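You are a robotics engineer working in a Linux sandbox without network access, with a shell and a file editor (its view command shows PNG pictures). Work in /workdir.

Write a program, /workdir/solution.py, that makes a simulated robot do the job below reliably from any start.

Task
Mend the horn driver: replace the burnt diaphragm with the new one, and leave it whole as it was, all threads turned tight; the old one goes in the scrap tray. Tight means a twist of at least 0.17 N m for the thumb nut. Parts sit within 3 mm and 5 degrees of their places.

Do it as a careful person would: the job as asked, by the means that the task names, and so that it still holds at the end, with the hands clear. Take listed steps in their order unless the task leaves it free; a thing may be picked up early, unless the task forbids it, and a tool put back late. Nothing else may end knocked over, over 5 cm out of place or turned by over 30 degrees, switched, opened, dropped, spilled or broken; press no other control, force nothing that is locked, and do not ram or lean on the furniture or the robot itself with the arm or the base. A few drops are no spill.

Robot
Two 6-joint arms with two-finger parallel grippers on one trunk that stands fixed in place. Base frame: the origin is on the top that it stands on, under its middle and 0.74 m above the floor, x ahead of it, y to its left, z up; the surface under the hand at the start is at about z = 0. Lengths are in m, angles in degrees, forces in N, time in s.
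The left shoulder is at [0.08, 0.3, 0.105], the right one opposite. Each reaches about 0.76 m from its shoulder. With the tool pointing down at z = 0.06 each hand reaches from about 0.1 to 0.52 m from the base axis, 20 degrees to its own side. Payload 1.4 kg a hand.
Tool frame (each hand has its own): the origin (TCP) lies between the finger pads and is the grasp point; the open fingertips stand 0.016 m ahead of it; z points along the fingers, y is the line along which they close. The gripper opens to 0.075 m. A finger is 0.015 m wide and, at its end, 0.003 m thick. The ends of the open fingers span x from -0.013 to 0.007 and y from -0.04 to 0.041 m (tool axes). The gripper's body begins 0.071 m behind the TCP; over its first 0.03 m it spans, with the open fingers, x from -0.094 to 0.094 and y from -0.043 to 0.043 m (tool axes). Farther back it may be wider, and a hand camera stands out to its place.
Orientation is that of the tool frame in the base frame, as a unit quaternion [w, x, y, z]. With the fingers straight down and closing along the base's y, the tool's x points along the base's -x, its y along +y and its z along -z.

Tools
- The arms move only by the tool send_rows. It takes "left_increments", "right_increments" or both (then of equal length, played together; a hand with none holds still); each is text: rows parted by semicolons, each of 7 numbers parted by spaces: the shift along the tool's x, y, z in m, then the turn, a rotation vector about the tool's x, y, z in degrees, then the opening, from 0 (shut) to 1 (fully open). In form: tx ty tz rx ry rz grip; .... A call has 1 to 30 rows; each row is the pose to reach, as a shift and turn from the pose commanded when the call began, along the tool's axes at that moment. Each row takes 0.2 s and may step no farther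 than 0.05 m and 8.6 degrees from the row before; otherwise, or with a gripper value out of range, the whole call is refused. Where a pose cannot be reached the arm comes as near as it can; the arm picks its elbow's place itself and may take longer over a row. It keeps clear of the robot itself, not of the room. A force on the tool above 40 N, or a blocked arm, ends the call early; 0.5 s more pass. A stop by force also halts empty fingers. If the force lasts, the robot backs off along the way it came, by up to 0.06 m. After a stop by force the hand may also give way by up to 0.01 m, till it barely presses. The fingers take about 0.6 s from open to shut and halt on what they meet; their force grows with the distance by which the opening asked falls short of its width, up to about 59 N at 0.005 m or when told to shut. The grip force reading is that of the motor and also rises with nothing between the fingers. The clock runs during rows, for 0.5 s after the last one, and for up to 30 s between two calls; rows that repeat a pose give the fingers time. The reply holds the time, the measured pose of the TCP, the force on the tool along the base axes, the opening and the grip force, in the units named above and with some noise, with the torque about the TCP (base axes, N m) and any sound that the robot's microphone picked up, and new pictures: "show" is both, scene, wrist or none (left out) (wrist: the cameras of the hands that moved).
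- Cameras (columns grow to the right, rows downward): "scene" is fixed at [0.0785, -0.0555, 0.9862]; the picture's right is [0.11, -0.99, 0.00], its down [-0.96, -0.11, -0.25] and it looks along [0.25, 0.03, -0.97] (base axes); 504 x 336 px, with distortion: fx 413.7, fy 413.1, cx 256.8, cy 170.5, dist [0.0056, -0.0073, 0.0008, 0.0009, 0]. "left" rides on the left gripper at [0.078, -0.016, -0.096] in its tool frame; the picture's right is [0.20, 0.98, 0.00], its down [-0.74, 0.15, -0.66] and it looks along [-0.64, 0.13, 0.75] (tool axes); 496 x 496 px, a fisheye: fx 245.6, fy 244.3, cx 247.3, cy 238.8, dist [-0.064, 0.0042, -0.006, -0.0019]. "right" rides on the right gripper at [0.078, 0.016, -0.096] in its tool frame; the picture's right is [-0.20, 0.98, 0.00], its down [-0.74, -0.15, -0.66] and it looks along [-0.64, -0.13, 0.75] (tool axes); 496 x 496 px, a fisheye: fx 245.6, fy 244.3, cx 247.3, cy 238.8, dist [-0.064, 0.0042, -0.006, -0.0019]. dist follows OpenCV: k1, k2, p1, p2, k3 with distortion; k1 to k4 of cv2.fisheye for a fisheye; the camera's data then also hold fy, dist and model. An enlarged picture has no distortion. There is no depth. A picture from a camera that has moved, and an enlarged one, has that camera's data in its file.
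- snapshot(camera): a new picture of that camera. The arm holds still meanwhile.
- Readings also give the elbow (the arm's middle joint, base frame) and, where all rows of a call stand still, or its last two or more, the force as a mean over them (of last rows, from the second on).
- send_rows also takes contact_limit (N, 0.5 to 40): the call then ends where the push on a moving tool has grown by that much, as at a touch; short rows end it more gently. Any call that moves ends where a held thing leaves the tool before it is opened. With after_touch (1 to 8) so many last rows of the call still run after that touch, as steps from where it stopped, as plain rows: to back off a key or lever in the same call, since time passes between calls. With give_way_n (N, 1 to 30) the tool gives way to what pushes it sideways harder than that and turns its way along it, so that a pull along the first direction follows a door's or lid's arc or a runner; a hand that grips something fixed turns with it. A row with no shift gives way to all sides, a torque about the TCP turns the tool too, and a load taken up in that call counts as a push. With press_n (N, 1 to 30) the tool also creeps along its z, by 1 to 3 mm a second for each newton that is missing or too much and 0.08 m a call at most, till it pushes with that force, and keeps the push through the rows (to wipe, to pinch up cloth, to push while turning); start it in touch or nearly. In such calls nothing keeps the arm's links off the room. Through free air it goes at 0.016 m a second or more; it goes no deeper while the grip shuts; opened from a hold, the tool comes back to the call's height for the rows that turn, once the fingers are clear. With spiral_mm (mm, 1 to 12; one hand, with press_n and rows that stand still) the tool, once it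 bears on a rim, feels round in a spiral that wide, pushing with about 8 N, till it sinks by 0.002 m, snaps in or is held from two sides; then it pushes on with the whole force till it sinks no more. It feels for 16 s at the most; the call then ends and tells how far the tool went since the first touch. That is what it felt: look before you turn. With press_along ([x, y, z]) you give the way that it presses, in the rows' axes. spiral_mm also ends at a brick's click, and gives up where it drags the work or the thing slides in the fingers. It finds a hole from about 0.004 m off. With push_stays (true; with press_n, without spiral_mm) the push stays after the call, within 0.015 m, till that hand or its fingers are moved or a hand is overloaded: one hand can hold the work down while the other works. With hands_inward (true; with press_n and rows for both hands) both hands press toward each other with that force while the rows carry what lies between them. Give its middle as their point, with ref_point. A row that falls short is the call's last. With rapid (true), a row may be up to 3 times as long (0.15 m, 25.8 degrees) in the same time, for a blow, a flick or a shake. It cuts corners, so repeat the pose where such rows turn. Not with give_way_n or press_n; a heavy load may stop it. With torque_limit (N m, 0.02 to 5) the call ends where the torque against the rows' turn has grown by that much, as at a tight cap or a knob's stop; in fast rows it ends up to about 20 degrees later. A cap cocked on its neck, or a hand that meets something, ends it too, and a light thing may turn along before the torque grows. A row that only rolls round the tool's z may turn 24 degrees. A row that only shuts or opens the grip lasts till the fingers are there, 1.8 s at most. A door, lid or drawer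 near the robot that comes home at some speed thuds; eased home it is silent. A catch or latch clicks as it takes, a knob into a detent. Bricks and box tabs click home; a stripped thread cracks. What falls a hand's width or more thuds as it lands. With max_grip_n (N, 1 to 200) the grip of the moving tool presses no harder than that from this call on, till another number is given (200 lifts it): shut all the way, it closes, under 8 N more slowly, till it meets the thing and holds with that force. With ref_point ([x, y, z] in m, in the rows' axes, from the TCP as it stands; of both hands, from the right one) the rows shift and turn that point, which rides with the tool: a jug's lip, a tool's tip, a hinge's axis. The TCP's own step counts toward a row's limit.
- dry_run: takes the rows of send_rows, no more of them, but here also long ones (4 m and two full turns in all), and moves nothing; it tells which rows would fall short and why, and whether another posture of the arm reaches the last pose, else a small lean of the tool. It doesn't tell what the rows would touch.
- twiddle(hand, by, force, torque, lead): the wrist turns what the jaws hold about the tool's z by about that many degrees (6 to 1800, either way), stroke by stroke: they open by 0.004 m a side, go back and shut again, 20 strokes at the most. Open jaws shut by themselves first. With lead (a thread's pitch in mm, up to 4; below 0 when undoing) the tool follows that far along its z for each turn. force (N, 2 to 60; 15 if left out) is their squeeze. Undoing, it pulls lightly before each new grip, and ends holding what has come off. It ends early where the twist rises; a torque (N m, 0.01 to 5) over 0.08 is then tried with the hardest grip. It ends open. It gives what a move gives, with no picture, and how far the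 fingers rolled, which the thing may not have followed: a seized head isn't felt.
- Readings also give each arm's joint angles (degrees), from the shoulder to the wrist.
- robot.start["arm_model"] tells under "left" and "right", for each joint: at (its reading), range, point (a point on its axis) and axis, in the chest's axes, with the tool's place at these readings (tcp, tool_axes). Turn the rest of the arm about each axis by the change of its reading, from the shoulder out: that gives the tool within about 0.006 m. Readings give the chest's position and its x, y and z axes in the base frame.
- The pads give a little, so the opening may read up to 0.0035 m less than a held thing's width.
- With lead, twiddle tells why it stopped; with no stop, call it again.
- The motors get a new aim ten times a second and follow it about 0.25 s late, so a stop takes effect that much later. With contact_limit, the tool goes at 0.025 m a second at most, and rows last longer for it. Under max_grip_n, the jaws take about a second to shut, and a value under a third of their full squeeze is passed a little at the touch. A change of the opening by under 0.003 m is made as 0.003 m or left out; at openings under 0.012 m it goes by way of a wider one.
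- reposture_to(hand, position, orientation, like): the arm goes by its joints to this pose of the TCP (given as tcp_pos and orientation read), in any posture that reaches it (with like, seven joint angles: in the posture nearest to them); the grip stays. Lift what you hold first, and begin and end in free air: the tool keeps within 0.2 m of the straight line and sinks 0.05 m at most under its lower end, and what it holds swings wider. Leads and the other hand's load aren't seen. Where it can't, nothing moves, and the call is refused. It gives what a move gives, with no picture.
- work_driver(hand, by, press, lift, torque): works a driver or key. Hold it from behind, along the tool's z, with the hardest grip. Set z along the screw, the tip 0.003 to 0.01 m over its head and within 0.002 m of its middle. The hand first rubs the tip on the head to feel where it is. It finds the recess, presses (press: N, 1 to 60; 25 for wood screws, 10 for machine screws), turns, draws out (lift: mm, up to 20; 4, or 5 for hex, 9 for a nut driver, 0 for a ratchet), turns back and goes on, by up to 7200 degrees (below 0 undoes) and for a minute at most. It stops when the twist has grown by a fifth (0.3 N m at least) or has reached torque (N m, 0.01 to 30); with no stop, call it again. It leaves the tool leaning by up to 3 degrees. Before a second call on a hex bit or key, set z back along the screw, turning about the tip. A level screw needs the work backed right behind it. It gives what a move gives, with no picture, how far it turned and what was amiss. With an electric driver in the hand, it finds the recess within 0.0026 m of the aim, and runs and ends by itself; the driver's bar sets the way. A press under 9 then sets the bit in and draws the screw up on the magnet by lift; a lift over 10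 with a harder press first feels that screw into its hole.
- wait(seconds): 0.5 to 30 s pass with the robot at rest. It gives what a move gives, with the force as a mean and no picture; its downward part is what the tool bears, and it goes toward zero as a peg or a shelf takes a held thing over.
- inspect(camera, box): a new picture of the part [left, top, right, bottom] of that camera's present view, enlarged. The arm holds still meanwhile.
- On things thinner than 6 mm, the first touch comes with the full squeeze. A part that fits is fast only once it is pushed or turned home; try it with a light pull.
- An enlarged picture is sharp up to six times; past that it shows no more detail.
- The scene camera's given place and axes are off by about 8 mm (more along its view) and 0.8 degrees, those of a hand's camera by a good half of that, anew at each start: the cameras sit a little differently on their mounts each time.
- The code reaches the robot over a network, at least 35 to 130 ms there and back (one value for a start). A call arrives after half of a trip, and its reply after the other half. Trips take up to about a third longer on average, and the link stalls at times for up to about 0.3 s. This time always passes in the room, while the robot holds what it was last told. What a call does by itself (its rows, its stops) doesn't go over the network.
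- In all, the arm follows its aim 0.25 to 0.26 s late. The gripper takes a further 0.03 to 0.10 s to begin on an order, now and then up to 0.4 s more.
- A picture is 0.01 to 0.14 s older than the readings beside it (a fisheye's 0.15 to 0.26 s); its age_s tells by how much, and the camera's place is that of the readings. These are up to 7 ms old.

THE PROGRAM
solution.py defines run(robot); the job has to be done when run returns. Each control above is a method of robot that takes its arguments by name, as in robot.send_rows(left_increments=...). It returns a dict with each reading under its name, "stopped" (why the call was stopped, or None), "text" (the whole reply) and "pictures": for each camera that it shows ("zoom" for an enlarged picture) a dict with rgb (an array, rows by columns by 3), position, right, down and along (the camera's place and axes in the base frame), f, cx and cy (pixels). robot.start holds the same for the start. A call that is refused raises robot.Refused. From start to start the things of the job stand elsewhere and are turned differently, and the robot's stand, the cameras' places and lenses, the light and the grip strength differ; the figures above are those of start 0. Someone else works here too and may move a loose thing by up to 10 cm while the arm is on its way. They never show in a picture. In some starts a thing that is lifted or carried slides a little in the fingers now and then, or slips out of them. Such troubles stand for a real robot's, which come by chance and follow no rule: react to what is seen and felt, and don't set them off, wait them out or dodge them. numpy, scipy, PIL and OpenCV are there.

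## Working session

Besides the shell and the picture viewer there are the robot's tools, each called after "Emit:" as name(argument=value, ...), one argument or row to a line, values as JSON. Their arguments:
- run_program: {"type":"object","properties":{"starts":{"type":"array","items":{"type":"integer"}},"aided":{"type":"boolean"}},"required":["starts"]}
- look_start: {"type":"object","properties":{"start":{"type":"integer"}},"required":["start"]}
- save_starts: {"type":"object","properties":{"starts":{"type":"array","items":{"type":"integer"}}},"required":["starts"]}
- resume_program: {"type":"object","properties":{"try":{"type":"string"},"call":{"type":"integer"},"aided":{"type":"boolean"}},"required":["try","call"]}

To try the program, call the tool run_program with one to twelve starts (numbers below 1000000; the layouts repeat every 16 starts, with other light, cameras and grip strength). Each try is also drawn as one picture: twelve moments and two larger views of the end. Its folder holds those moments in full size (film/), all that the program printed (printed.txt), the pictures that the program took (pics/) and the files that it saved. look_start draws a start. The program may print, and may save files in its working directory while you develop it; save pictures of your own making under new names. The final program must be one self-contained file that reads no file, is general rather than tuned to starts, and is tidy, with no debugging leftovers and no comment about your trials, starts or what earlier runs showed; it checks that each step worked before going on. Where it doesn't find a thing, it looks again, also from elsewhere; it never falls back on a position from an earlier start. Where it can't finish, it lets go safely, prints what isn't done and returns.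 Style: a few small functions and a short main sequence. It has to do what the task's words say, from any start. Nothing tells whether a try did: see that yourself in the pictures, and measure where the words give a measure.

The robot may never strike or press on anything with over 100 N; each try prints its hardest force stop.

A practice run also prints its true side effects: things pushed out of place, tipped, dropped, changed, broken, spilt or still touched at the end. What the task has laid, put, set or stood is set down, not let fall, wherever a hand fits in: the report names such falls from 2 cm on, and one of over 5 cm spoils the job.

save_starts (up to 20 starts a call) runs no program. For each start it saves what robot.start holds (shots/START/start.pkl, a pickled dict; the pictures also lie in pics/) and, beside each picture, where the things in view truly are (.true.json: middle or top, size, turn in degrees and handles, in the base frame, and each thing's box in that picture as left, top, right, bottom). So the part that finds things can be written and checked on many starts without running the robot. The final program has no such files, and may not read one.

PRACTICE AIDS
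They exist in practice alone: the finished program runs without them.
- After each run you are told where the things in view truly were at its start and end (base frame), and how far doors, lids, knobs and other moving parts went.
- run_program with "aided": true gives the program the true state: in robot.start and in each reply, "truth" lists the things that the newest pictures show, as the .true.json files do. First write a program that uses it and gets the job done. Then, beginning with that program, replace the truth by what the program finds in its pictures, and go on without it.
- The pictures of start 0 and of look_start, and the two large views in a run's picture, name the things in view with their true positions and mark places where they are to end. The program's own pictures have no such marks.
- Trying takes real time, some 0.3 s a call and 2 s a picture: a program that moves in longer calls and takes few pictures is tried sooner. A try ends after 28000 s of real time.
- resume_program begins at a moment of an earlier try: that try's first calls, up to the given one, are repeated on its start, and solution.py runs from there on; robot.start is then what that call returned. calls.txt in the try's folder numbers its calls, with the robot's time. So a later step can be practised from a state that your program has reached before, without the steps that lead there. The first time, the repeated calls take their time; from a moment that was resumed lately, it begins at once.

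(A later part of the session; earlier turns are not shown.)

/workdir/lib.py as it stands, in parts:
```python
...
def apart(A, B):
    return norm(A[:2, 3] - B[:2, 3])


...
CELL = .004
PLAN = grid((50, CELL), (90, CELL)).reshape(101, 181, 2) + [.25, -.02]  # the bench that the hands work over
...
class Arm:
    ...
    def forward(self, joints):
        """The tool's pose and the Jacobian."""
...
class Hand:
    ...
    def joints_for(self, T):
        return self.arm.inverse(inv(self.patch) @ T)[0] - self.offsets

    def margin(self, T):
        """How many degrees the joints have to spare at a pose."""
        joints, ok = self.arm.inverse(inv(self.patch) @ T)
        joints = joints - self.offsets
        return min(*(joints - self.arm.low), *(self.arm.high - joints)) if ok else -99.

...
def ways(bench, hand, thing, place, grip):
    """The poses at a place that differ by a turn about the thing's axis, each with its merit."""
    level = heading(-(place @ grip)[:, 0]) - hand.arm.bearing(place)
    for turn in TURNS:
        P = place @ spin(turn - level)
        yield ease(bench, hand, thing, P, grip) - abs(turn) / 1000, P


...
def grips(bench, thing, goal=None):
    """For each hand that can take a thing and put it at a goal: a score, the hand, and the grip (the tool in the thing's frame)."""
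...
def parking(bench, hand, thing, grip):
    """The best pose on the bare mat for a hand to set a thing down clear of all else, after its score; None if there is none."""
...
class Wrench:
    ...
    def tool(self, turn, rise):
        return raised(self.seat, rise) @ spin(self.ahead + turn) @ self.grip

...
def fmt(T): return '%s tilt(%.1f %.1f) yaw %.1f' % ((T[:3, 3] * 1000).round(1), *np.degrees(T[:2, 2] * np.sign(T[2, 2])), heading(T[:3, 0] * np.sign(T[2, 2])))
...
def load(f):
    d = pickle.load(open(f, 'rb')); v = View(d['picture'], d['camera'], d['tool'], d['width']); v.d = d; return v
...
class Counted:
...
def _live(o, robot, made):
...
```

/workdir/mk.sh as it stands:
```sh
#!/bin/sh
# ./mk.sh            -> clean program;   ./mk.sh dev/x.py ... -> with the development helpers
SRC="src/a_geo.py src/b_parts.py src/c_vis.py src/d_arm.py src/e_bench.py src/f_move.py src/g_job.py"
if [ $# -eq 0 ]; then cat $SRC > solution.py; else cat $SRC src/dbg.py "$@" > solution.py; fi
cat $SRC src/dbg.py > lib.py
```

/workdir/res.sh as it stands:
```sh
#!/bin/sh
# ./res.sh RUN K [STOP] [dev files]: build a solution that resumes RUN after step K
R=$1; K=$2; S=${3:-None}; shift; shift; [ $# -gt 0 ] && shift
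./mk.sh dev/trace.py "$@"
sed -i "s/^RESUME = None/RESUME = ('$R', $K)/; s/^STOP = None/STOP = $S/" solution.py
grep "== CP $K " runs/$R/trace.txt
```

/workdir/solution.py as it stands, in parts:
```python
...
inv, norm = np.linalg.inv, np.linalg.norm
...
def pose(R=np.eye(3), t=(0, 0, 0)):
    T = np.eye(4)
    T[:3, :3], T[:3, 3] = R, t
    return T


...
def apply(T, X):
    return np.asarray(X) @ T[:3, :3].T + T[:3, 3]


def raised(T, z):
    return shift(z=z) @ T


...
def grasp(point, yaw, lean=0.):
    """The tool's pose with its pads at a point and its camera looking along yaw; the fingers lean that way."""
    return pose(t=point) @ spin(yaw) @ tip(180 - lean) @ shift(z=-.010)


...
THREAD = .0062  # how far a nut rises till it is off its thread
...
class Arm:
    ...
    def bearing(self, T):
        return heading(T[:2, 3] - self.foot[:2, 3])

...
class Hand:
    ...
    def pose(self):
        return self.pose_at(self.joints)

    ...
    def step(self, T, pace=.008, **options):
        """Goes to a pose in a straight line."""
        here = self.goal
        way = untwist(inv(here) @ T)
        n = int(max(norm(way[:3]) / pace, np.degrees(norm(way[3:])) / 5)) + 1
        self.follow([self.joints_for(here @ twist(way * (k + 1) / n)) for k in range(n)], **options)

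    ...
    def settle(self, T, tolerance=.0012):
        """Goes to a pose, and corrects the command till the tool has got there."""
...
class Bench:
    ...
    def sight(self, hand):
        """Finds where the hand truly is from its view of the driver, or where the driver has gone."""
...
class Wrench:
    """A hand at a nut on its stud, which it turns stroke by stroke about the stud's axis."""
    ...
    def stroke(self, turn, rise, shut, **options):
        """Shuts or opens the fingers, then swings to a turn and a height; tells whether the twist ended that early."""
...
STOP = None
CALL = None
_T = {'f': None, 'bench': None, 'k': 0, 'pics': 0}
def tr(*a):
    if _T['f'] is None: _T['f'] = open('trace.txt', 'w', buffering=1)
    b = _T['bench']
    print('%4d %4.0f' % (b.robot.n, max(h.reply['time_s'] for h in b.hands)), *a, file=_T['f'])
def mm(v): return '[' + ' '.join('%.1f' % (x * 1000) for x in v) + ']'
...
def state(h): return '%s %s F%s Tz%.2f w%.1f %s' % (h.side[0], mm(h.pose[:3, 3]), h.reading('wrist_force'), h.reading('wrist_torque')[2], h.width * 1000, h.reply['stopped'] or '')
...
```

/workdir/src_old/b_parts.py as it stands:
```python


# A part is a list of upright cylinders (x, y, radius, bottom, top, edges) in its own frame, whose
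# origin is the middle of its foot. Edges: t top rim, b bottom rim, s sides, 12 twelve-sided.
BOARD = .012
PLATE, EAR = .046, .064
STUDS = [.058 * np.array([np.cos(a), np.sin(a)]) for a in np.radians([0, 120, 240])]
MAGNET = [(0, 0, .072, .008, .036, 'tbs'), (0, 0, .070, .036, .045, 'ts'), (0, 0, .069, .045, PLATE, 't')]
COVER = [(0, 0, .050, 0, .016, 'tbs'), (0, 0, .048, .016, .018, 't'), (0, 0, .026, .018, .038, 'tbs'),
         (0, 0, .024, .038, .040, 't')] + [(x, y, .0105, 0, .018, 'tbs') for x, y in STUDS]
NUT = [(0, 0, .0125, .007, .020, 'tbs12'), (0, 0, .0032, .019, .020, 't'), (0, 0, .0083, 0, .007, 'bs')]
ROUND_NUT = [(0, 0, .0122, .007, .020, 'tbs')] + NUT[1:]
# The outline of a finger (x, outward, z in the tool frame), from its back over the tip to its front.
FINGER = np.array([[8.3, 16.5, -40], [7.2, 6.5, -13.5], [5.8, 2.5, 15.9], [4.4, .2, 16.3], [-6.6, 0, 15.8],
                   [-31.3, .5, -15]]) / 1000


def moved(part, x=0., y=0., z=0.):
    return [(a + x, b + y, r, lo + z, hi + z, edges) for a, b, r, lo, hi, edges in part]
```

```bash
cd /workdir && cat > dev/x_free.py <<'EOF'

def truth_nut(hand, nut):
    r = hand.robot.snapshot(camera=hand.side)
    ts = [t for t in r.get('truth', []) if 'nut' in t['name']]
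    return ts
def take_off(bench, nut):
    hand = bench.hands[0]
    grip = inv(nut.pose) @ grasp(apply(raised(nut.pose, 0), [0, 0, nut.height]), hand.arm.bearing(nut.pose), 8)
    nut.pose = raised(nut.pose, THREAD)
    bench.sight(hand)
    print(truth_nut(hand, nut))
    T = nut.pose @ grip
    hand.settle(T)
    hand.grip(.018)
    start = hand.pose
    for height in np.arange(.004, .025, .004):
        hand.step(raised(start, height), free=False)
        tr('PULL', '%.0f' % (height * 1000), mm(hand.pose[:3, 3] - start[:3, 3]), state(hand))
        if hand.pose[2, 3] - start[2, 3] > .006: break
    print(truth_nut(hand, nut))
    raise SystemExit
EOF
sed -i 's/    raise SystemExit//' dev/x_free.py
./res.sh 031_start9 1 2 dev/x_free.py; sed -i 's/^CALL = None/CALL = 86/' solution.py; grep -n "^RESUME\|^CALL\|^STOP" solution.py
```

```text
  34   50 == CP 1 call 34
1330:RESUME = ('031_start9', 1)
1331:STOP = 2
1332:CALL = 86
```

Emit:
resume_program(
  try="031_start9",
  call=86,
  aided=true,
)

```text
start 9: the program ran to its end; ended at 178 s after 15 calls; force stops 0; side effects: hd nut0 is still touched; picture: runs/032_start9/film.png
truly, at the start (base frame, m): horn driver magnet middle [0.33, 0.036, 0.05], turned -106.0 degrees; new diaphragm middle [0.124, -0.071, 0.021], turned -104.0 degrees; back cover middle [0.339, 0.034, 0.078], turned -106.0 degrees; thumb nut middle [0.386, 0.02, 0.086], turned -106.0 degrees; thumb nut middle [0.316, 0.092, 0.086], turned -106.0 degrees; thumb nut middle [0.289, -0.004, 0.086], turned -106.0 degrees; scrap top [0.34, -0.249, 0.016], turned -89.0 degrees; orange band t-shirt middle [0.394, 0.395, 0.04], its own corners (two of the hem, then the upper outer ends) [[0.396, 0.325, 0.001], [0.362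, 0.404, 0.002], [0.491, 0.406, 0.001], [0.324, 0.337, 0.001]], the middle of its top edge [0.451, 0.468, 0.009], 16% lying open; scrap tray middle [0.34, -0.249, 0.025], turned -89.0 degrees; yellow patch lead middle [0.391, -0.395, 0.003]; yellow patch plug middle [0.257, -0.381, 0.007], turned -101.0 degrees; green patch lead middle [0.391, -0.46, 0.003]; yellow patch plug middle [0.257, -0.409, 0.007], turned -167.0 degrees; green patch plug middle [0.257, -0.446, 0.007], turned -127.0 degrees; green patch plug middle [0.257, -0.474, 0.007], turned -100.0 degrees; horn driver leaflet middle [0.584, -0.114, 0.133], turned -100.0 degrees
truly, at the end (base frame, m): horn driver magnet middle [0.33, 0.036, 0.05], turned -106.0 degrees; new diaphragm middle [0.124, -0.071, 0.021], turned -104.0 degrees; back cover middle [0.339, 0.034, 0.078], turned -106.0 degrees; thumb nut middle [0.283, 0.301, 0.15], turned 49.0 degrees; thumb nut middle [0.316, 0.092, 0.086], turned -106.0 degrees; thumb nut middle [0.289, -0.004, 0.086], turned -106.0 degrees; scrap top [0.34, -0.248, 0.016], turned -89.0 degrees; scrap tray middle [0.34, -0.248, 0.025], turned -89.0 degrees; yellow patch plug middle [0.257, -0.381, 0.007], turned -101.0 degrees; yellow patch plug middle [0.257, -0.409, 0.007], turned -167.0 degrees; orange band t-shirt middle [0.394, 0.395, 0.04], its own corners (two of the hem, then the upper outer ends) [[0.396, 0.325, 0.001], [0.362, 0.404, 0.002], [0.491, 0.406, 0.001], [0.324, 0.337, 0.001]], the middle of its top edge [0.451, 0.468, 0.009], 16% lying open; green patch plug middle [0.257, -0.446, 0.007], turned -127.0 degrees; yellow patch lead middle [0.391, -0.395, 0.003]; green patch plug middle [0.257, -0.474, 0.007], turned -100.0 degrees; green patch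 lead middle [0.391, -0.46, 0.003]; red patch lead middle [0.05, 0.445, 0.003]
[{'name': 'thumb nut', 'centre': [0.386, 0.021, 0.092], 'size': [0.025, 0.025, 0.02], 'yaw': 9.0, 'tilt': 0, 'foot_top_z': [0.082, 0.102]}, {'name': 'thumb nut', 'centre': [0.316, 0.092, 0.086], 'size': [0.025, 0.025, 0.02], 'yaw': -106.0, 'tilt': 0, 'foot_top_z': [0.076, 0.096]}, {'name': 'thumb nut', 'centre': [0.289, -0.004, 0.086], 'size': [0.025, 0.025, 0.02], 'yaw': -106.0, 'tilt': 0, 'foot_top_z': [0.076, 0.096]}]
[{'name': 'thumb nut', 'centre': [0.387, 0.02, 0.105], 'size': [0.025, 0.025, 0.02], 'yaw': 9.0, 'tilt': 1, 'foot_top_z': [0.095, 0.116]}, {'name': 'thumb nut', 'centre': [0.316, 0.092, 0.086], 'size': [0.025, 0.025, 0.02], 'yaw': -106.0, 'tilt': 0, 'foot_top_z': [0.076, 0.096]}, {'name': 'thumb nut', 'centre': [0.289, -0.004, 0.086], 'size': [0.025, 0.025, 0.02], 'yaw': -106.0, 'tilt': 0, 'foot_top_z': [0.076, 0.096]}]
Not done: take off the thumb nut 2; take off the thumb nut 3; take off the back cover; scrap the burnt diaphragm; put on the new diaphragm; put on the back cover; tighten the thumb nut 1; tighten the thumb nut 2; tighten the thumb nut 3
```

```bash
cd /workdir && cat runs/032_start9/trace.txt | cut -c1-150
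```

```text
  88  166 == STEP 2 take_off thumb nut 1
  90  167   sight l f1 0.82 [1.4 0.7 0.3] [ 0.16  0.14 -0.01]
  92  168   grip 18 l [385.3 23.7 103.7] F[-0.4 -0.2 -0.6] Tz0.01 w23.8 
  93  169 PULL 4 [0.3 0.3 -0.3] l [385.6 24.0 103.5] F[-2.2  0.2  0.1] Tz0.00 w23.8 
  94  170 PULL 8 [0.2 0.4 -0.0] l [385.5 24.1 103.7] F[-3.   2.1  0.7] Tz-0.05 w23.8 
  95  171 PULL 12 [0.3 0.4 0.3] l [385.7 24.1 104.0] F[-1.   1.1 -1.3] Tz-0.02 w23.8 
  96  172 PULL 16 [0.5 0.2 4.3] l [385.9 23.8 108.0] F[-3.2  1.3 -1.5] Tz0.01 w23.8 
  97  172 PULL 20 [1.0 -0.3 13.6] l [386.3 23.4 117.3] F[-2.   1.4 -1.5] Tz0.04 w23.8 
  98  172 == CP 2 call 98
  98  172  MISHAP stop
```

```bash
cd /workdir && cat > dev/x_free.py <<'EOF'

def truth_nut(hand, nut):
    r = hand.robot.snapshot(camera=hand.side)
    ts = [t for t in r.get('truth', []) if 'nut' in t['name']]
    t = min(ts, key=lambda t: norm(np.array(t['centre'][:2]) - nut.pose[:2, 3]))
    return t['centre'], t['yaw'], t['tilt']
def take_off(bench, nut):
    hand = bench.hands[0]
    grip = inv(nut.pose) @ grasp(apply(raised(nut.pose, 0), [0, 0, nut.height]), hand.arm.bearing(nut.pose), 8)
    nut.pose = raised(nut.pose, THREAD)
    bench.sight(hand)
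    w = Wrench(bench, hand, nut, grip)
    tr('T', truth_nut(hand, nut), w.turn, w.low, w.high)
    h0 = (hand.goal @ inv(grip))[2, 3] - w.seat[2, 3]
    for a in range(-90, 91, 15):
        w.stroke(a, h0, True)
        tr('T', truth_nut(hand, nut))
        if w.twist < -.25: break
    for k in range(1, 8):
        w.stroke(a, h0 + .002 * k, True)
        tr('T', truth_nut(hand, nut))
EOF
./res.sh 031_start9 1 2 dev/x_free.py; sed -i 's/^CALL = None/CALL = 70/' solution.py
```

```text
  34   50 == CP 1 call 34
```

Emit:
resume_program(
  try="031_start9",
  call=70,
  aided=true,
)

```text
start 9: the program ran to its end; ended at 176 s after 48 calls; force stops 0; side effects: hd nut0 is still touched; picture: runs/033_start9/film.png
truly, at the start (base frame, m): horn driver magnet middle [0.33, 0.036, 0.05], turned -106.0 degrees; new diaphragm middle [0.124, -0.071, 0.021], turned -104.0 degrees; back cover middle [0.339, 0.034, 0.078], turned -106.0 degrees; thumb nut middle [0.386, 0.02, 0.086], turned -106.0 degrees; thumb nut middle [0.316, 0.092, 0.086], turned -106.0 degrees; thumb nut middle [0.289, -0.004, 0.086], turned -106.0 degrees; scrap top [0.34, -0.249, 0.016], turned -89.0 degrees; orange band t-shirt middle [0.394, 0.395, 0.04], its own corners (two of the hem, then the upper outer ends) [[0.396, 0.325, 0.001], [0.362, 0.404, 0.002], [0.491, 0.406, 0.001], [0.324, 0.337, 0.001]], the middle of its top edge [0.451, 0.468, 0.009], 16% lying open; scrap tray middle [0.34, -0.249, 0.025], turned -89.0 degrees; yellow patch lead middle [0.391, -0.395, 0.003]; yellow patch plug middle [0.257, -0.381, 0.007], turned -101.0 degrees; green patch lead middle [0.391, -0.46, 0.003]; yellow patch plug middle [0.257, -0.409, 0.007], turned -167.0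 degrees; green patch plug middle [0.257, -0.446, 0.007], turned -127.0 degrees; green patch plug middle [0.257, -0.474, 0.007], turned -100.0 degrees; horn driver leaflet middle [0.584, -0.114, 0.133], turned -100.0 degrees
truly, at the end (base frame, m): horn driver magnet middle [0.33, 0.036, 0.05], turned -106.0 degrees; new diaphragm middle [0.123, -0.071, 0.021], turned -104.0 degrees; back cover middle [0.339, 0.034, 0.078], turned -106.0 degrees; thumb nut middle [0.287, 0.297, 0.149], turned 20.0 degrees; thumb nut middle [0.316, 0.092, 0.086], turned -106.0 degrees; thumb nut middle [0.288, -0.004, 0.086], turned -106.0 degrees; scrap top [0.34, -0.249, 0.016], turned -89.0 degrees; scrap tray middle [0.34, -0.249, 0.025], turned -89.0 degrees; yellow patch plug middle [0.257, -0.381, 0.007], turned -101.0 degrees; yellow patch plug middle [0.257, -0.409, 0.007], turned -167.0 degrees; orange band t-shirt middle [0.394, 0.395, 0.04], its own corners (two of the hem, then the upper outer ends) [[0.396, 0.325, 0.001], [0.362, 0.404, 0.002], [0.491, 0.406, 0.001], [0.324, 0.337, 0.001]], the middle of its top edge [0.451, 0.468, 0.009], 16% lying open; green patch plug middle [0.257, -0.446, 0.007], turned -127.0 degrees; yellow patch lead middle [0.391, -0.395, 0.003]; green patch plug middle [0.257, -0.474, 0.007], turned -100.0 degrees; green patch lead middle [0.391, -0.46, 0.003]; blue patch lead middle [0.05, -0.465, 0.003]
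Not done: take off the thumb nut 2; take off the thumb nut 3; take off the back cover; scrap the burnt diaphragm; put on the new diaphragm; put on the back cover; tighten the thumb nut 1; tighten the thumb nut 2; tighten the thumb nut 3
```

```bash
cd /workdir && cat runs/033_start9/trace.txt | cut -c1-150
```

```text
  72  142 == STEP 2 take_off thumb nut 1
  74  143   sight l f1 0.76 [3.8 2.2 0.1] [-0.93  0.13 -0.34]
  75  143 T ([0.386, 0.021, 0.092], -110.0, 0) -90.22447600665518 -90 90
  76  145   stroke -90 6.7 [-1.1 -0.1 6.6] l [386.4 23.8 104.5] F[-3.5  3.4 -0.6] Tz-0.02 w22.4 
  77  145 T ([0.386, 0.02, 0.092], -110.0, 0)
  78  146   stroke -75 6.7 [-0.8 -1.7 8.4] l [386.3 22.5 106.3] F[ 2.3 -0.8  0.6] Tz-0.01 w22.4 
  79  146 T ([0.385, 0.02, 0.094], -95.0, 0)
  80  148   stroke -60 6.7 [1.0 -0.3 9.7] l [387.4 24.0 107.6] F[ 1.5 -0.7  0.7] Tz-0.01 w22.4 
  81  148 T ([0.385, 0.02, 0.095], -80.0, 0)
  82  149   stroke -45 6.7 [1.5 -0.2 10.1] l [387.6 24.1 108.0] F[-0.3 -0.4  0.3] Tz-0.06 w22.4 
  83  149 T ([0.385, 0.02, 0.096], -66.0, 0)
  84  151   stroke -30 6.7 [1.4 -0.2 10.3] l [387.2 23.9 108.2] F[-1.9  1.9 -1.2] Tz-0.03 w22.4 
  85  151 T ([0.385, 0.02, 0.096], -51.0, 0)
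  86  152   stroke -15 6.7 [1.6 -0.1 10.6] l [387.0 24.0 108.5] F[-0.9  1.   0. ] Tz-0.02 w22.4 
  87  152 T ([0.385, 0.02, 0.096], -36.0, 0)
  88  154   stroke 0 6.7 [2.0 0.8 10.5] l [387.2 24.5 108.4] F[-0.9  1.6 -0.9] Tz-0.05 w22.4 
  89  154 T ([0.385, 0.02, 0.096], -21.0, 0)
  90  155   stroke 15 6.7 [2.6 1.4 10.1] l [387.6 24.8 108.0] F[ 1.7 -0.9  1.8] Tz-0.04 w22.4 
  91  155 T ([0.385, 0.02, 0.095], -6.0, 0)
  92  156   stroke 30 6.7 [2.3 2.2 7.1] l [387.2 25.2 105.0] F[ 2.9 -1.5  0.3] Tz-0.03 w22.4 
  93  156 T ([0.385, 0.02, 0.092], 9.0, 0)
  94  158   stroke 45 6.7 [1.6 2.5 6.8] l [386.4 25.0 104.7] F[ 0.5  0.9 -0.9] Tz-0.02 w22.4 
  95  158 T ([0.385, 0.02, 0.092], 25.0, 0)
  96  159   stroke 60 6.7 [1.4 3.5 7.0] l [386.4 25.5 104.9] F[ 1.9 -1.   0.4] Tz-0.05 w22.4 
  97  159 T ([0.385, 0.02, 0.092], 40.0, 0)
  98  161   stroke 75 6.7 [0.8 3.7 6.7] l [386.0 25.4 104.6] F[ 2.2 -1.3 -0.3] Tz0.03 w22.4 
  99  161 T ([0.385, 0.02, 0.092], 54.0, 0)
 100  162   stroke 90 6.7 [-0.5 3.9 6.6] l [385.0 25.3 104.5] F[ 1.   0.6 -0.4] Tz0.01 w22.4 
 101  162 T ([0.385, 0.02, 0.092], 70.0, 0)
 102  163   stroke 90 8.7 [0.4 4.7 8.1] l [385.9 26.1 106.0] F[-2.4  2.  -1.2] Tz0.02 w22.4 
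 103  163 T ([0.386, 0.02, 0.094], 70.0, 0)
 104  164   stroke 90 10.7 [-0.5 3.6 11.0] l [385.0 25.1 108.8] F[-0.8  1.  -2.2] Tz-0.01 w22.4 
 105  164 T ([0.385, 0.02, 0.096], 70.0, 0)
 106  166   stroke 90 12.7 [-0.8 1.9 15.0] l [384.7 23.5 112.9] F[ 1.2 -0.2  0.9] Tz-0.04 w22.4 
 107  166 T ([0.385, 0.019, 0.101], 70.0, 1)
 108  167   stroke 90 14.7 [-1.7 3.0 16.2] l [383.9 24.5 114.0] F[-1.7  0.6 -2.1] Tz-0.01 w22.4 
 109  167 T ([0.384, 0.02, 0.102], 70.0, 0)
 110  168   stroke 90 16.7 [-1.2 3.7 18.1] l [384.4 25.2 115.9] F[-1.9  1.9 -1.7] Tz0.01 w22.4 
 111  168 T ([0.384, 0.02, 0.104], 70.0, 0)
 112  169   stroke 90 18.7 [-1.1 3.4 21.2] l [384.4 25.0 119.1] F[-1.8  1.1 -2. ] Tz0.02 w22.4 
 113  169 T ([0.384, 0.019, 0.107], 70.0, 1)
 114  170   stroke 90 20.7 [-0.8 2.7 23.6] l [384.7 24.4 121.5] F[-2.4  3.1 -2.5] Tz0.00 w22.4 
 115  170 T ([0.385, 0.019, 0.11], 70.0, 1)
 115  170 == CP 2 call 115
 115  170  MISHAP stop
```

```bash
cd /workdir && ./mk.sh && cat > t55.py <<'EOF'
from lib import *
import sys
class R: 
    Refused=Exception; start=None
n,d=pickle.load(open('runs/%s/cp_1.pkl'%sys.argv[1],'rb'))
from lib import _live
b=_live(d,Counted(R,n),{})
print(fmt(b.driver))
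for nut in b.nuts:
    print(nut.name, nut.pose[:3,3])
    for h in b.hands:
        print(' ',h.side,'%.3f'%apart(nut.pose,h.arm.foot), h.offsets)
        for lean in (0,4,8,12,16,20):
            plain=grasp([0,0,nut.height],0,lean)
            ms=[(round(m,2),round(h.margin(P@plain),1), round(h.margin(raised(P@plain,.024)),1)) for m,P in ways(b,h,nut,nut.pose,plain)]
            w=Wrench(b,h,nut,plain)
            print('    ',lean,ms[:5],w.low,w.high)
EOF
python3 t55.py 031_start11
```

```text
[334.3 -68.2  12. ] tilt(0.0 0.0) yaw -6.6
thumb nut 1 [ 0.39 -0.07  0.08]
  left 0.501 [-0.02  0.29  0.65  2.06  0.19 -0.  ]
     0 [(-99.0, -99.0, -99.0), (-99.03, -99.0, -99.0), (-99.03, -99.0, -99.0), (-99.05, -99.0, -99.0), (-99.05, -99.0, -99.0)] -20 20
     4 [(-99.0, -99.0, -99.0), (-99.03, -99.0, -99.0), (-99.03, -99.0, -99.0), (-99.05, -99.0, -99.0), (-99.05, -99.0, -99.0)] -20 20
     8 [(-99.0, -99.0, -99.0), (-99.03, -99.0, -99.0), (-99.03, -99.0, -99.0), (-99.05, -99.0, -99.0), (-99.05, -99.0, -99.0)] -20 20
     12 [(-99.0, -99.0, -99.0), (-99.03, -99.0, -99.0), (-99.03, -99.0, -99.0), (-99.05, -99.0, -99.0), (-99.05, -99.0, -99.0)] -20 20
     16 [(-99.0, np.float64(11.8), -99.0), (-99.03, np.float64(8.5), -99.0), (-99.03, np.float64(8.5), -99.0), (-99.05, -99.0, -99.0), (-99.05, -99.0, -99.0)] -25 25
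     20 [(1.0, np.float64(23.5), np.float64(15.8)), (0.97, np.float64(20.2), np.float64(11.8)), (0.97, np.float64(20.2), np.float64(11.7)), (-99.05, np.float64(9.4), -99.0), (-99.05, np.float64(9.3), -99.0)] -55 55
  right 0.401 [ 0.3   0.23  0.42  2.01  0.91 -0.47]
     0 [(np.float64(0.09), np.float64(6.9), np.float64(0.3)), (np.float64(0.3), np.float64(7.7), np.float64(1.3)), (np.float64(0.31), np.float64(7.7), np.float64(1.3)), (np.float64(0.86), np.float64(9.7), np.float64(3.6)), (np.float64(0.88), np.float64(9.8), np.float64(3.7))] -90 90
     4 [(1.0, np.float64(13.7), np.float64(7.7)), (0.97, np.float64(13.8), np.float64(7.8)), (0.97, np.float64(13.8), np.float64(7.8)), (0.95, np.float64(13.9), np.float64(8.0)), (0.95, np.float64(13.9), np.float64(8.0))] -90 90
     8 [(1.0, np.float64(20.1), np.float64(14.4)), (0.97, np.float64(19.5), np.float64(13.8)), (0.97, np.float64(19.5), np.float64(13.8)), (0.95, np.float64(17.9), np.float64(12.2)), (0.95, np.float64(17.8), np.float64(12.1))] -90 90
     12 [(1.0, np.float64(26.3), np.float64(20.8)), (0.97, np.float64(25.1), np.float64(19.6)), (0.97, np.float64(25.1), np.float64(19.5)), (0.95, np.float64(21.7), np.float64(16.1)), (0.95, np.float64(21.6), np.float64(16.0))] -90 90
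     16 [(1.0, np.float64(32.4), np.float64(26.9)), (0.97, np.float64(30.6), np.float64(25.1)), (0.97, np.float64(30.5), np.float64(25.0)), (0.95, np.float64(25.5), np.float64(20.0)), (0.95, np.float64(25.3), np.float64(19.8))] -90 90
     20 [(1.0, np.float64(38.4), np.float64(33.0)), (0.97, np.float64(36.0), np.float64(30.6)), (0.97, np.float64(35.9), np.float64(30.5)), (0.95, np.float64(29.2), np.float64(23.7)), (0.95, np.float64(28.9), np.float64(23.5))] -90 90
thumb nut 2 [ 0.31 -0.01  0.08]
  left 0.403 [-0.02  0.29  0.65  2.06  0.19 -0.  ]
     0 [(np.float64(-0.85), np.float64(6.0), np.float64(-0.8)), (np.float64(0.03), np.float64(6.8), np.float64(0.2)), (np.float64(0.03), np.float64(6.8), np.float64(0.2)), (np.float64(0.52), np.float64(9.0), np.float64(2.8)), (np.float64(0.65), np.float64(9.0), np.float64(2.8))] -90 90
     4 [(1.0, np.float64(13.0), np.float64(6.8)), (0.97, np.float64(13.1), np.float64(7.0)), (0.97, np.float64(13.0), np.float64(7.0)), (np.float64(0.81), np.float64(13.2), np.float64(7.3)), (0.95, np.float64(13.2), np.float64(7.3))] -90 90
     8 [(1.0, np.float64(19.5), np.float64(13.7)), (0.97, np.float64(18.9), np.float64(13.1)), (0.97, np.float64(18.9), np.float64(13.1)), (0.95, np.float64(17.3), np.float64(11.5)), (0.95, np.float64(17.3), np.float64(11.5))] -90 90
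     12 [(1.0, np.float64(25.8), np.float64(20.2)), (0.97, np.float64(24.6), np.float64(19.0)), (0.97, np.float64(24.6), np.float64(19.0)), (0.95, np.float64(21.2), np.float64(15.5)), (0.95, np.float64(21.2), np.float64(15.5))] -90 90
     16 [(1.0, np.float64(32.0), np.float64(26.5)), (0.97, np.float64(30.2), np.float64(24.7)), (0.97, np.float64(30.2), np.float64(24.7)), (0.95, np.float64(25.0), np.float64(19.4)), (0.95, np.float64(24.9), np.float64(19.4))] -90 90
     20 [(1.0, np.float64(38.0), np.float64(32.6)), (0.97, np.float64(35.6), np.float64(30.2)), (0.97, np.float64(35.6), np.float64(30.2)), (0.95, np.float64(28.7), np.float64(23.2)), (0.95, np.float64(28.7), np.float64(23.2))] -90 90
  right 0.380 [ 0.3   0.23  0.42  2.01  0.91 -0.47]
     0 [(1.0, np.float64(10.8), np.float64(4.8)), (0.97, np.float64(11.3), np.float64(5.5)), (0.97, np.float64(11.4), np.float64(5.5)), (0.95, np.float64(12.9), np.float64(7.2)), (np.float64(0.52), np.float64(12.9), np.float64(7.2))] -90 90
     4 [(1.0, np.float64(16.8), np.float64(11.1)), (0.97, np.float64(16.7), np.float64(11.1)), (0.97, np.float64(16.7), np.float64(11.1)), (0.95, np.float64(16.6), np.float64(11.0)), (np.float64(0.81), np.float64(16.6), np.float64(11.0))] -90 90
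     8 [(1.0, np.float64(22.6), np.float64(17.1)), (0.97, np.float64(22.0), np.float64(16.5)), (0.97, np.float64(22.0), np.float64(16.4)), (0.95, np.float64(20.3), np.float64(14.7)), (0.95, np.float64(20.2), np.float64(14.7))] -90 90
     12 [(1.0, np.float64(28.3), np.float64(22.9)), (0.97, np.float64(27.2), np.float64(21.7)), (0.97, np.float64(27.1), np.float64(21.6)), (0.95, np.float64(23.8), np.float64(18.4)), (0.95, np.float64(23.7), np.float64(18.2))] -90 90
     16 [(1.0, np.float64(34.0), np.float64(28.6)), (0.97, np.float64(32.3), np.float64(26.9)), (0.97, np.float64(32.2), np.float64(26.8)), (0.95, np.float64(27.3), np.float64(21.9)), (0.95, np.float64(27.1), np.float64(21.7))] -90 90
     20 [(1.0, np.float64(39.7), np.float64(34.3)), (0.97, np.float64(37.4), np.float64(32.0)), (0.97, np.float64(37.2), np.float64(31.8)), (0.95, np.float64(30.8), np.float64(25.4)), (0.95, np.float64(30.5), np.float64(25.1))] -90 90
thumb nut 3 [ 0.3  -0.11  0.08]
  left 0.479 [-0.02  0.29  0.65  2.06  0.19 -0.  ]
     0 [(-99.0, -99.0, -99.0), (-99.03, -99.0, -99.0), (-99.03, -99.0, -99.0), (-99.05, -99.0, -99.0), (-99.05, -99.0, -99.0)] -20 20
     4 [(-99.0, -99.0, -99.0), (-99.03, -99.0, -99.0), (-99.03, -99.0, -99.0), (-99.05, -99.0, -99.0), (-99.05, -99.0, -99.0)] -20 20
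     8 [(-99.0, -99.0, -99.0), (-99.03, -99.0, -99.0), (-99.03, -99.0, -99.0), (-99.05, -99.0, -99.0), (-99.05, -99.0, -99.0)] -20 20
     12 [(-99.0, np.float64(9.4), -99.0), (-99.03, np.float64(7.9), -99.0), (-99.03, np.float64(7.9), -99.0), (-99.05, np.float64(3.3), -99.0), (-99.05, np.float64(3.3), -99.0)] -40 40
     16 [(1.0, np.float64(20.0), np.float64(12.5)), (0.97, np.float64(17.7), np.float64(10.0)), (0.97, np.float64(17.7), np.float64(9.9)), (np.float64(0.37), np.float64(10.9), np.float64(1.7)), (np.float64(0.36), np.float64(10.9), np.float64(1.6))] -65 65
     20 [(1.0, np.float64(28.6), np.float64(22.3)), (0.97, np.float64(25.6), np.float64(19.2)), (0.97, np.float64(25.6), np.float64(19.2)), (0.95, np.float64(17.0), np.float64(9.7)), (0.95, np.float64(17.0), np.float64(9.7))] -70 70
  right 0.303 [ 0.3   0.23  0.42  2.01  0.91 -0.47]
     0 [(1.0, np.float64(19.0), np.float64(13.6)), (0.97, np.float64(19.2), np.float64(13.8)), (0.97, np.float64(19.3), np.float64(13.9)), (0.95, np.float64(19.8), np.float64(14.4)), (np.float64(0.52), np.float64(19.8), np.float64(14.5))] -90 90
     4 [(1.0, np.float64(23.5), np.float64(18.1)), (0.97, np.float64(23.3), np.float64(17.9)), (0.97, np.float64(23.2), np.float64(17.8)), (0.95, np.float64(22.6), np.float64(17.2)), (np.float64(0.81), np.float64(22.6), np.float64(17.2))] -90 90
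     8 [(1.0, np.float64(27.9), np.float64(22.5)), (0.97, np.float64(27.3), np.float64(21.8)), (0.97, np.float64(27.2), np.float64(21.8)), (0.95, np.float64(25.4), np.float64(20.0)), (0.95, np.float64(25.3), np.float64(19.9))] -90 90
     12 [(1.0, np.float64(32.3), np.float64(26.9)), (0.97, np.float64(31.3), np.float64(25.8)), (0.97, np.float64(31.2), np.float64(25.7)), (0.95, np.float64(28.1), np.float64(22.7)), (0.95, np.float64(27.9), np.float64(22.5))] -90 90
     16 [(1.0, np.float64(36.8), np.float64(31.3)), (0.97, np.float64(35.3), np.float64(29.8)), (0.97, np.float64(35.1), np.float64(29.7)), (0.95, np.float64(30.7), np.float64(25.3)), (0.95, np.float64(30.5), np.float64(25.0))] -90 90
     20 [(1.0, np.float64(41.3), np.float64(35.8)), (0.97, np.float64(39.3), np.float64(33.8)), (0.97, np.float64(39.1), np.float64(33.6)), (0.95, np.float64(33.3), np.float64(27.8)), (0.95, np.float64(33.0), np.float64(27.5))] -90 90
```

```bash
cd /workdir && cat > t56.py <<'EOF'
from lib import *
import sys
from lib import _live
class R: 
    Refused=Exception; start=None
for run in sys.argv[1:]:
    n,d=pickle.load(open('runs/%s/cp_1.pkl'%run,'rb'))
    b=_live(d,Counted(R,n),{})
    print(run,fmt(b.driver), 'new',b.new.pose[:2,3],'tray',b.tray.pose[:2,3],'res',b.reserved[0][0][:2,3])
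    for nut in b.nuts:
        for score,h,grip in grips(b,nut):
            bonus,place=parking(b,h,nut,grip)
            print('  ',nut.name,h.side,'%.3f'%apart(nut.pose,h.arm.foot),'score %.2f bonus %.2f'%(score,bonus),None if place is None else place[:2,3])
    im=np.uint8(b.bare[::-1,::-1]*255); im=cv2.resize(im,None,fx=4,fy=4,interpolation=0); im=cv2.cvtColor(im,cv2.COLOR_GRAY2BGR)
    def px(xy): return (int(((PLAN[-1,-1,1]-xy[1])/CELL+.5)*4),int(((PLAN[-1,-1,0]-xy[0])/CELL+.5)*4))
    for T,r,c in [(b.driver,.08,(0,0,255)),(b.new.pose,.029,(255,0,255)),(b.tray.pose,.05,(0,200,255)),(b.reserved[0][0],.068,(0,255,0))]+[(h.arm.foot,.01,(255,0,0)) for h in b.hands]:
        cv2.circle(im,px(T[:2,3]),int(r/CELL*4),c,2)
    cv2.imwrite('v/a.png',im)
EOF
python3 t56.py 031_start11
```

```text
031_start11 [334.3 -68.2  12. ] tilt(0.0 0.0) yaw -6.6 new [0.23 0.08] tray [ 0.38 -0.25] res [ 0.25 -0.24]
   thumb nut 1 left 0.501 score 1.39 bonus 1.06 [0.29 0.14]
   thumb nut 1 right 0.401 score 1.50 bonus 0.93 [ 0.21 -0.1 ]
   thumb nut 2 left 0.403 score 1.50 bonus 1.06 [0.29 0.14]
   thumb nut 2 right 0.380 score 1.53 bonus 1.00 [ 0.21 -0.1 ]
   thumb nut 3 left 0.479 score 1.42 bonus 1.06 [0.29 0.14]
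   thumb nut 3 right 0.303 score 1.57 bonus 0.99 [ 0.22 -0.12]
```

View /workdir/v/a.png

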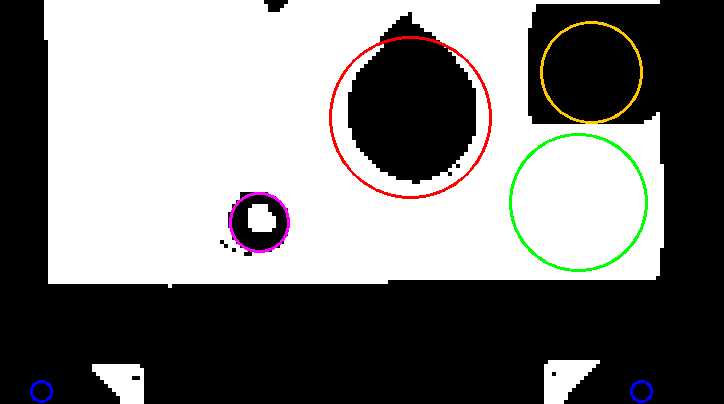

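```bash
cd /workdir && cat > t57.py <<'EOF'
from lib import *
import sys
from lib import _live
class R: 
    Refused=Exception; start=None
for run,k,side,lean in [('031_start11',0,0,20),('031_start14',0,0,16),('031_start7',0,1,12),('031_start9',0,0,8),('031_start5',2,1,0)]:
    n,d=pickle.load(open('runs/%s/cp_1.pkl'%run,'rb'))
    b=_live(d,Counted(R,n),{})
    nut,h=b.nuts[k],b.hands[side]
    plain=grasp([0,0,nut.height],0,lean)
    w=Wrench(b,h,nut,plain)
    print(run,'%.3f'%apart(nut.pose,h.arm.foot),lean,w.low,w.high, h.arm.low,h.arm.high)
    for a in np.linspace(w.low,w.high,7):
        T=w.tool(a,.005); q=h.joints_for(T); J=h.arm.forward(q)[1]
        print('   %4.0f'%a,q,'margin %.1f'%h.margin(T), 'dq/dz(10mm)',h.joints_for(raised(T,.01))-q)
EOF
python3 t57.py
```

```text
031_start11 0.501 20 -55 55 [-148.  -88.    2.  -88.    2. -118.] [173. 118. 175.  88. 178. 118.]
    -55 [ 46.69  56.63  24.06  85.02  73.18 -55.17] margin 3.0 dq/dz(10mm) [ 0.   -4.13  6.45 -2.32  0.    0.  ]
    -37 [ 47.17  49.37  38.1   73.51  77.65 -36.3 ] margin 14.5 dq/dz(10mm) [-0.    1.69 -5.5   3.81 -0.   -0.  ]
    -18 [ 47.8   46.29  43.94  67.77  83.4  -17.98] margin 20.2 dq/dz(10mm) [-0.    1.11 -4.33  3.22 -0.   -0.  ]
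      0 [48.5  45.34 45.72 65.93 89.81 -0.01] margin 22.1 dq/dz(10mm) [-0.    0.98 -4.08  3.1   0.   -0.  ]
     18 [49.21 46.27 43.97 67.76 96.22 17.96] margin 20.2 dq/dz(10mm) [-0.    1.11 -4.33  3.22  0.   -0.  ]
     37 [ 49.84  49.34  38.16  73.47 101.97  36.27] margin 14.5 dq/dz(10mm) [-0.    1.69 -5.49  3.8   0.   -0.  ]
     55 [ 50.32  56.53  24.26  84.92 106.45  55.15] margin 3.1 dq/dz(10mm) [ -0.    13.63 -29.9   16.27  -0.    -0.  ]
031_start14 0.470 16 -65 65 [-148.  -88.    2.  -88.    2. -118.] [173. 118. 175.  88. 178. 118.]
    -65 [ 48.81  46.9   41.74  83.44  76.55 -64.96] margin 4.6 dq/dz(10mm) [ 0.    1.39 -4.89  3.49  0.    0.  ]
    -43 [ 48.97  43.46  48.05  75.62  80.09 -42.86] margin 12.4 dq/dz(10mm) [ 0.    0.92 -3.94  3.02  0.    0.  ]
    -22 [ 49.22  41.48  51.68  70.76  85.18 -21.31] margin 17.2 dq/dz(10mm) [ 0.    0.71 -3.54  2.83  0.    0.  ]
      0 [49.5  40.84 52.87 69.11 91.1  -0.13] margin 18.9 dq/dz(10mm) [ 0.    0.66 -3.44  2.78  0.    0.  ]
     22 [49.79 41.48 51.68 70.76 97.01 21.05] margin 17.2 dq/dz(10mm) [ 0.    0.71 -3.54  2.83  0.    0.  ]
     43 [ 50.03  43.46  48.05  75.63 102.11  42.6 ] margin 12.4 dq/dz(10mm) [ 0.    0.92 -3.94  3.02  0.    0.  ]
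     65 [ 50.2   46.89  41.75  83.45 105.65  64.71] margin 4.6 dq/dz(10mm) [ 0.    1.39 -4.88  3.49  0.    0.  ]
031_start7 0.458 12 -90 90 [-148.  -88.    2.  -88.    2. -118.] [173. 118. 175.  88. 178. 118.]
    -90 [ 37.9   39.37  54.84  84.26 100.36  86.57] margin 3.7 dq/dz(10mm) [-0.    0.62 -3.35  2.73 -0.   -0.  ]
    -60 [38.03 37.9  57.4  77.19 98.55 56.16] margin 10.8 dq/dz(10mm) [-0.    0.52 -3.17  2.65 -0.   -0.  ]
    -30 [38.34 36.93 59.19 72.18 94.07 26.52] margin 15.8 dq/dz(10mm) [-0.    0.46 -3.05  2.59 -0.   -0.  ]
      0 [38.75 36.61 59.79 70.47 88.15 -2.52] margin 17.5 dq/dz(10mm) [-0.    0.44 -3.01  2.58 -0.   -0.  ]
     30 [ 39.16  36.97  59.1   72.42  82.29 -31.58] margin 15.6 dq/dz(10mm) [-0.    0.46 -3.06  2.6   0.   -0.  ]
     60 [ 39.46  37.99  57.24  77.62  77.96 -61.28] margin 10.4 dq/dz(10mm) [-0.    0.53 -3.18  2.65  0.   -0.  ]
     90 [ 39.57  39.48  54.66  84.77  76.36 -91.73] margin 3.2 dq/dz(10mm) [-0.    0.62 -3.36  2.74  0.   -0.  ]
031_start9 0.428 8 -90 90 [-148.  -88.    2.  -88.    2. -118.] [173. 118. 175.  88. 178. 118.]
    -90 [ 42.83  36.59  59.99  82.14  81.31 -87.38] margin 5.9 dq/dz(10mm) [-0.    0.44 -3.01  2.57 -0.   -0.  ]
    -60 [ 42.44  37.91  57.88  79.02  82.54 -57.54] margin 9.0 dq/dz(10mm) [-0.    0.5  -3.13  2.63 -0.   -0.  ]
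    -30 [ 41.51  38.91  56.29  76.85  85.46 -28.49] margin 11.2 dq/dz(10mm) [-0.    0.55 -3.23  2.67 -0.   -0.  ]
      0 [40.28 39.3  55.69 76.09 89.3   0.05] margin 11.9 dq/dz(10mm) [-0.    0.57 -3.26  2.69 -0.   -0.  ]
     30 [39.05 38.93 56.27 76.85 93.14 28.58] margin 11.1 dq/dz(10mm) [-0.    0.55 -3.23  2.68  0.   -0.  ]
     60 [38.12 37.94 57.83 79.02 96.07 57.63] margin 9.0 dq/dz(10mm) [-0.    0.5  -3.13  2.63 -0.   -0.  ]
     90 [37.72 36.62 59.94 82.15 97.3  87.46] margin 5.9 dq/dz(10mm) [-0.    0.44 -3.02  2.58 -0.   -0.  ]
031_start5 0.243 0 -90 90 [-148.  -88.    2.  -88.    2. -118.] [173. 118. 175.  88. 178. 118.]
    -90 [ 41.31  -6.21 115.37  70.26  88.21  86.92] margin 17.7 dq/dz(10mm) [-0.   -0.17 -2.13  2.3   0.   -0.  ]
    -60 [ 43.11  -1.54 111.02  69.94  88.22  58.72] margin 18.1 dq/dz(10mm) [-0.   -0.18 -2.1   2.28  0.   -0.  ]
    -30 [ 46.66   1.78 107.68  69.96  88.22  32.27] margin 18.0 dq/dz(10mm) [-0.   -0.19 -2.09  2.27 -0.   -0.  ]
      0 [ 51.09   3.15 106.24  70.02  88.22   6.7 ] margin 18.0 dq/dz(10mm) [-0.   -0.18 -2.09  2.27 -0.   -0.  ]
     30 [ 55.63   2.35 107.09  69.98  88.22 -18.77] margin 18.0 dq/dz(10mm) [-0.   -0.18 -2.09  2.27  0.   -0.  ]
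     60 [ 59.49  -0.49 109.98  69.92  88.22 -44.9 ] margin 18.1 dq/dz(10mm) [-0.   -0.18 -2.1   2.28  0.   -0.  ]
     90 [ 61.86  -4.88 114.16  70.13  88.22 -72.54] margin 17.9 dq/dz(10mm) [-0.   -0.18 -2.12  2.29  0.   -0.  ]
```

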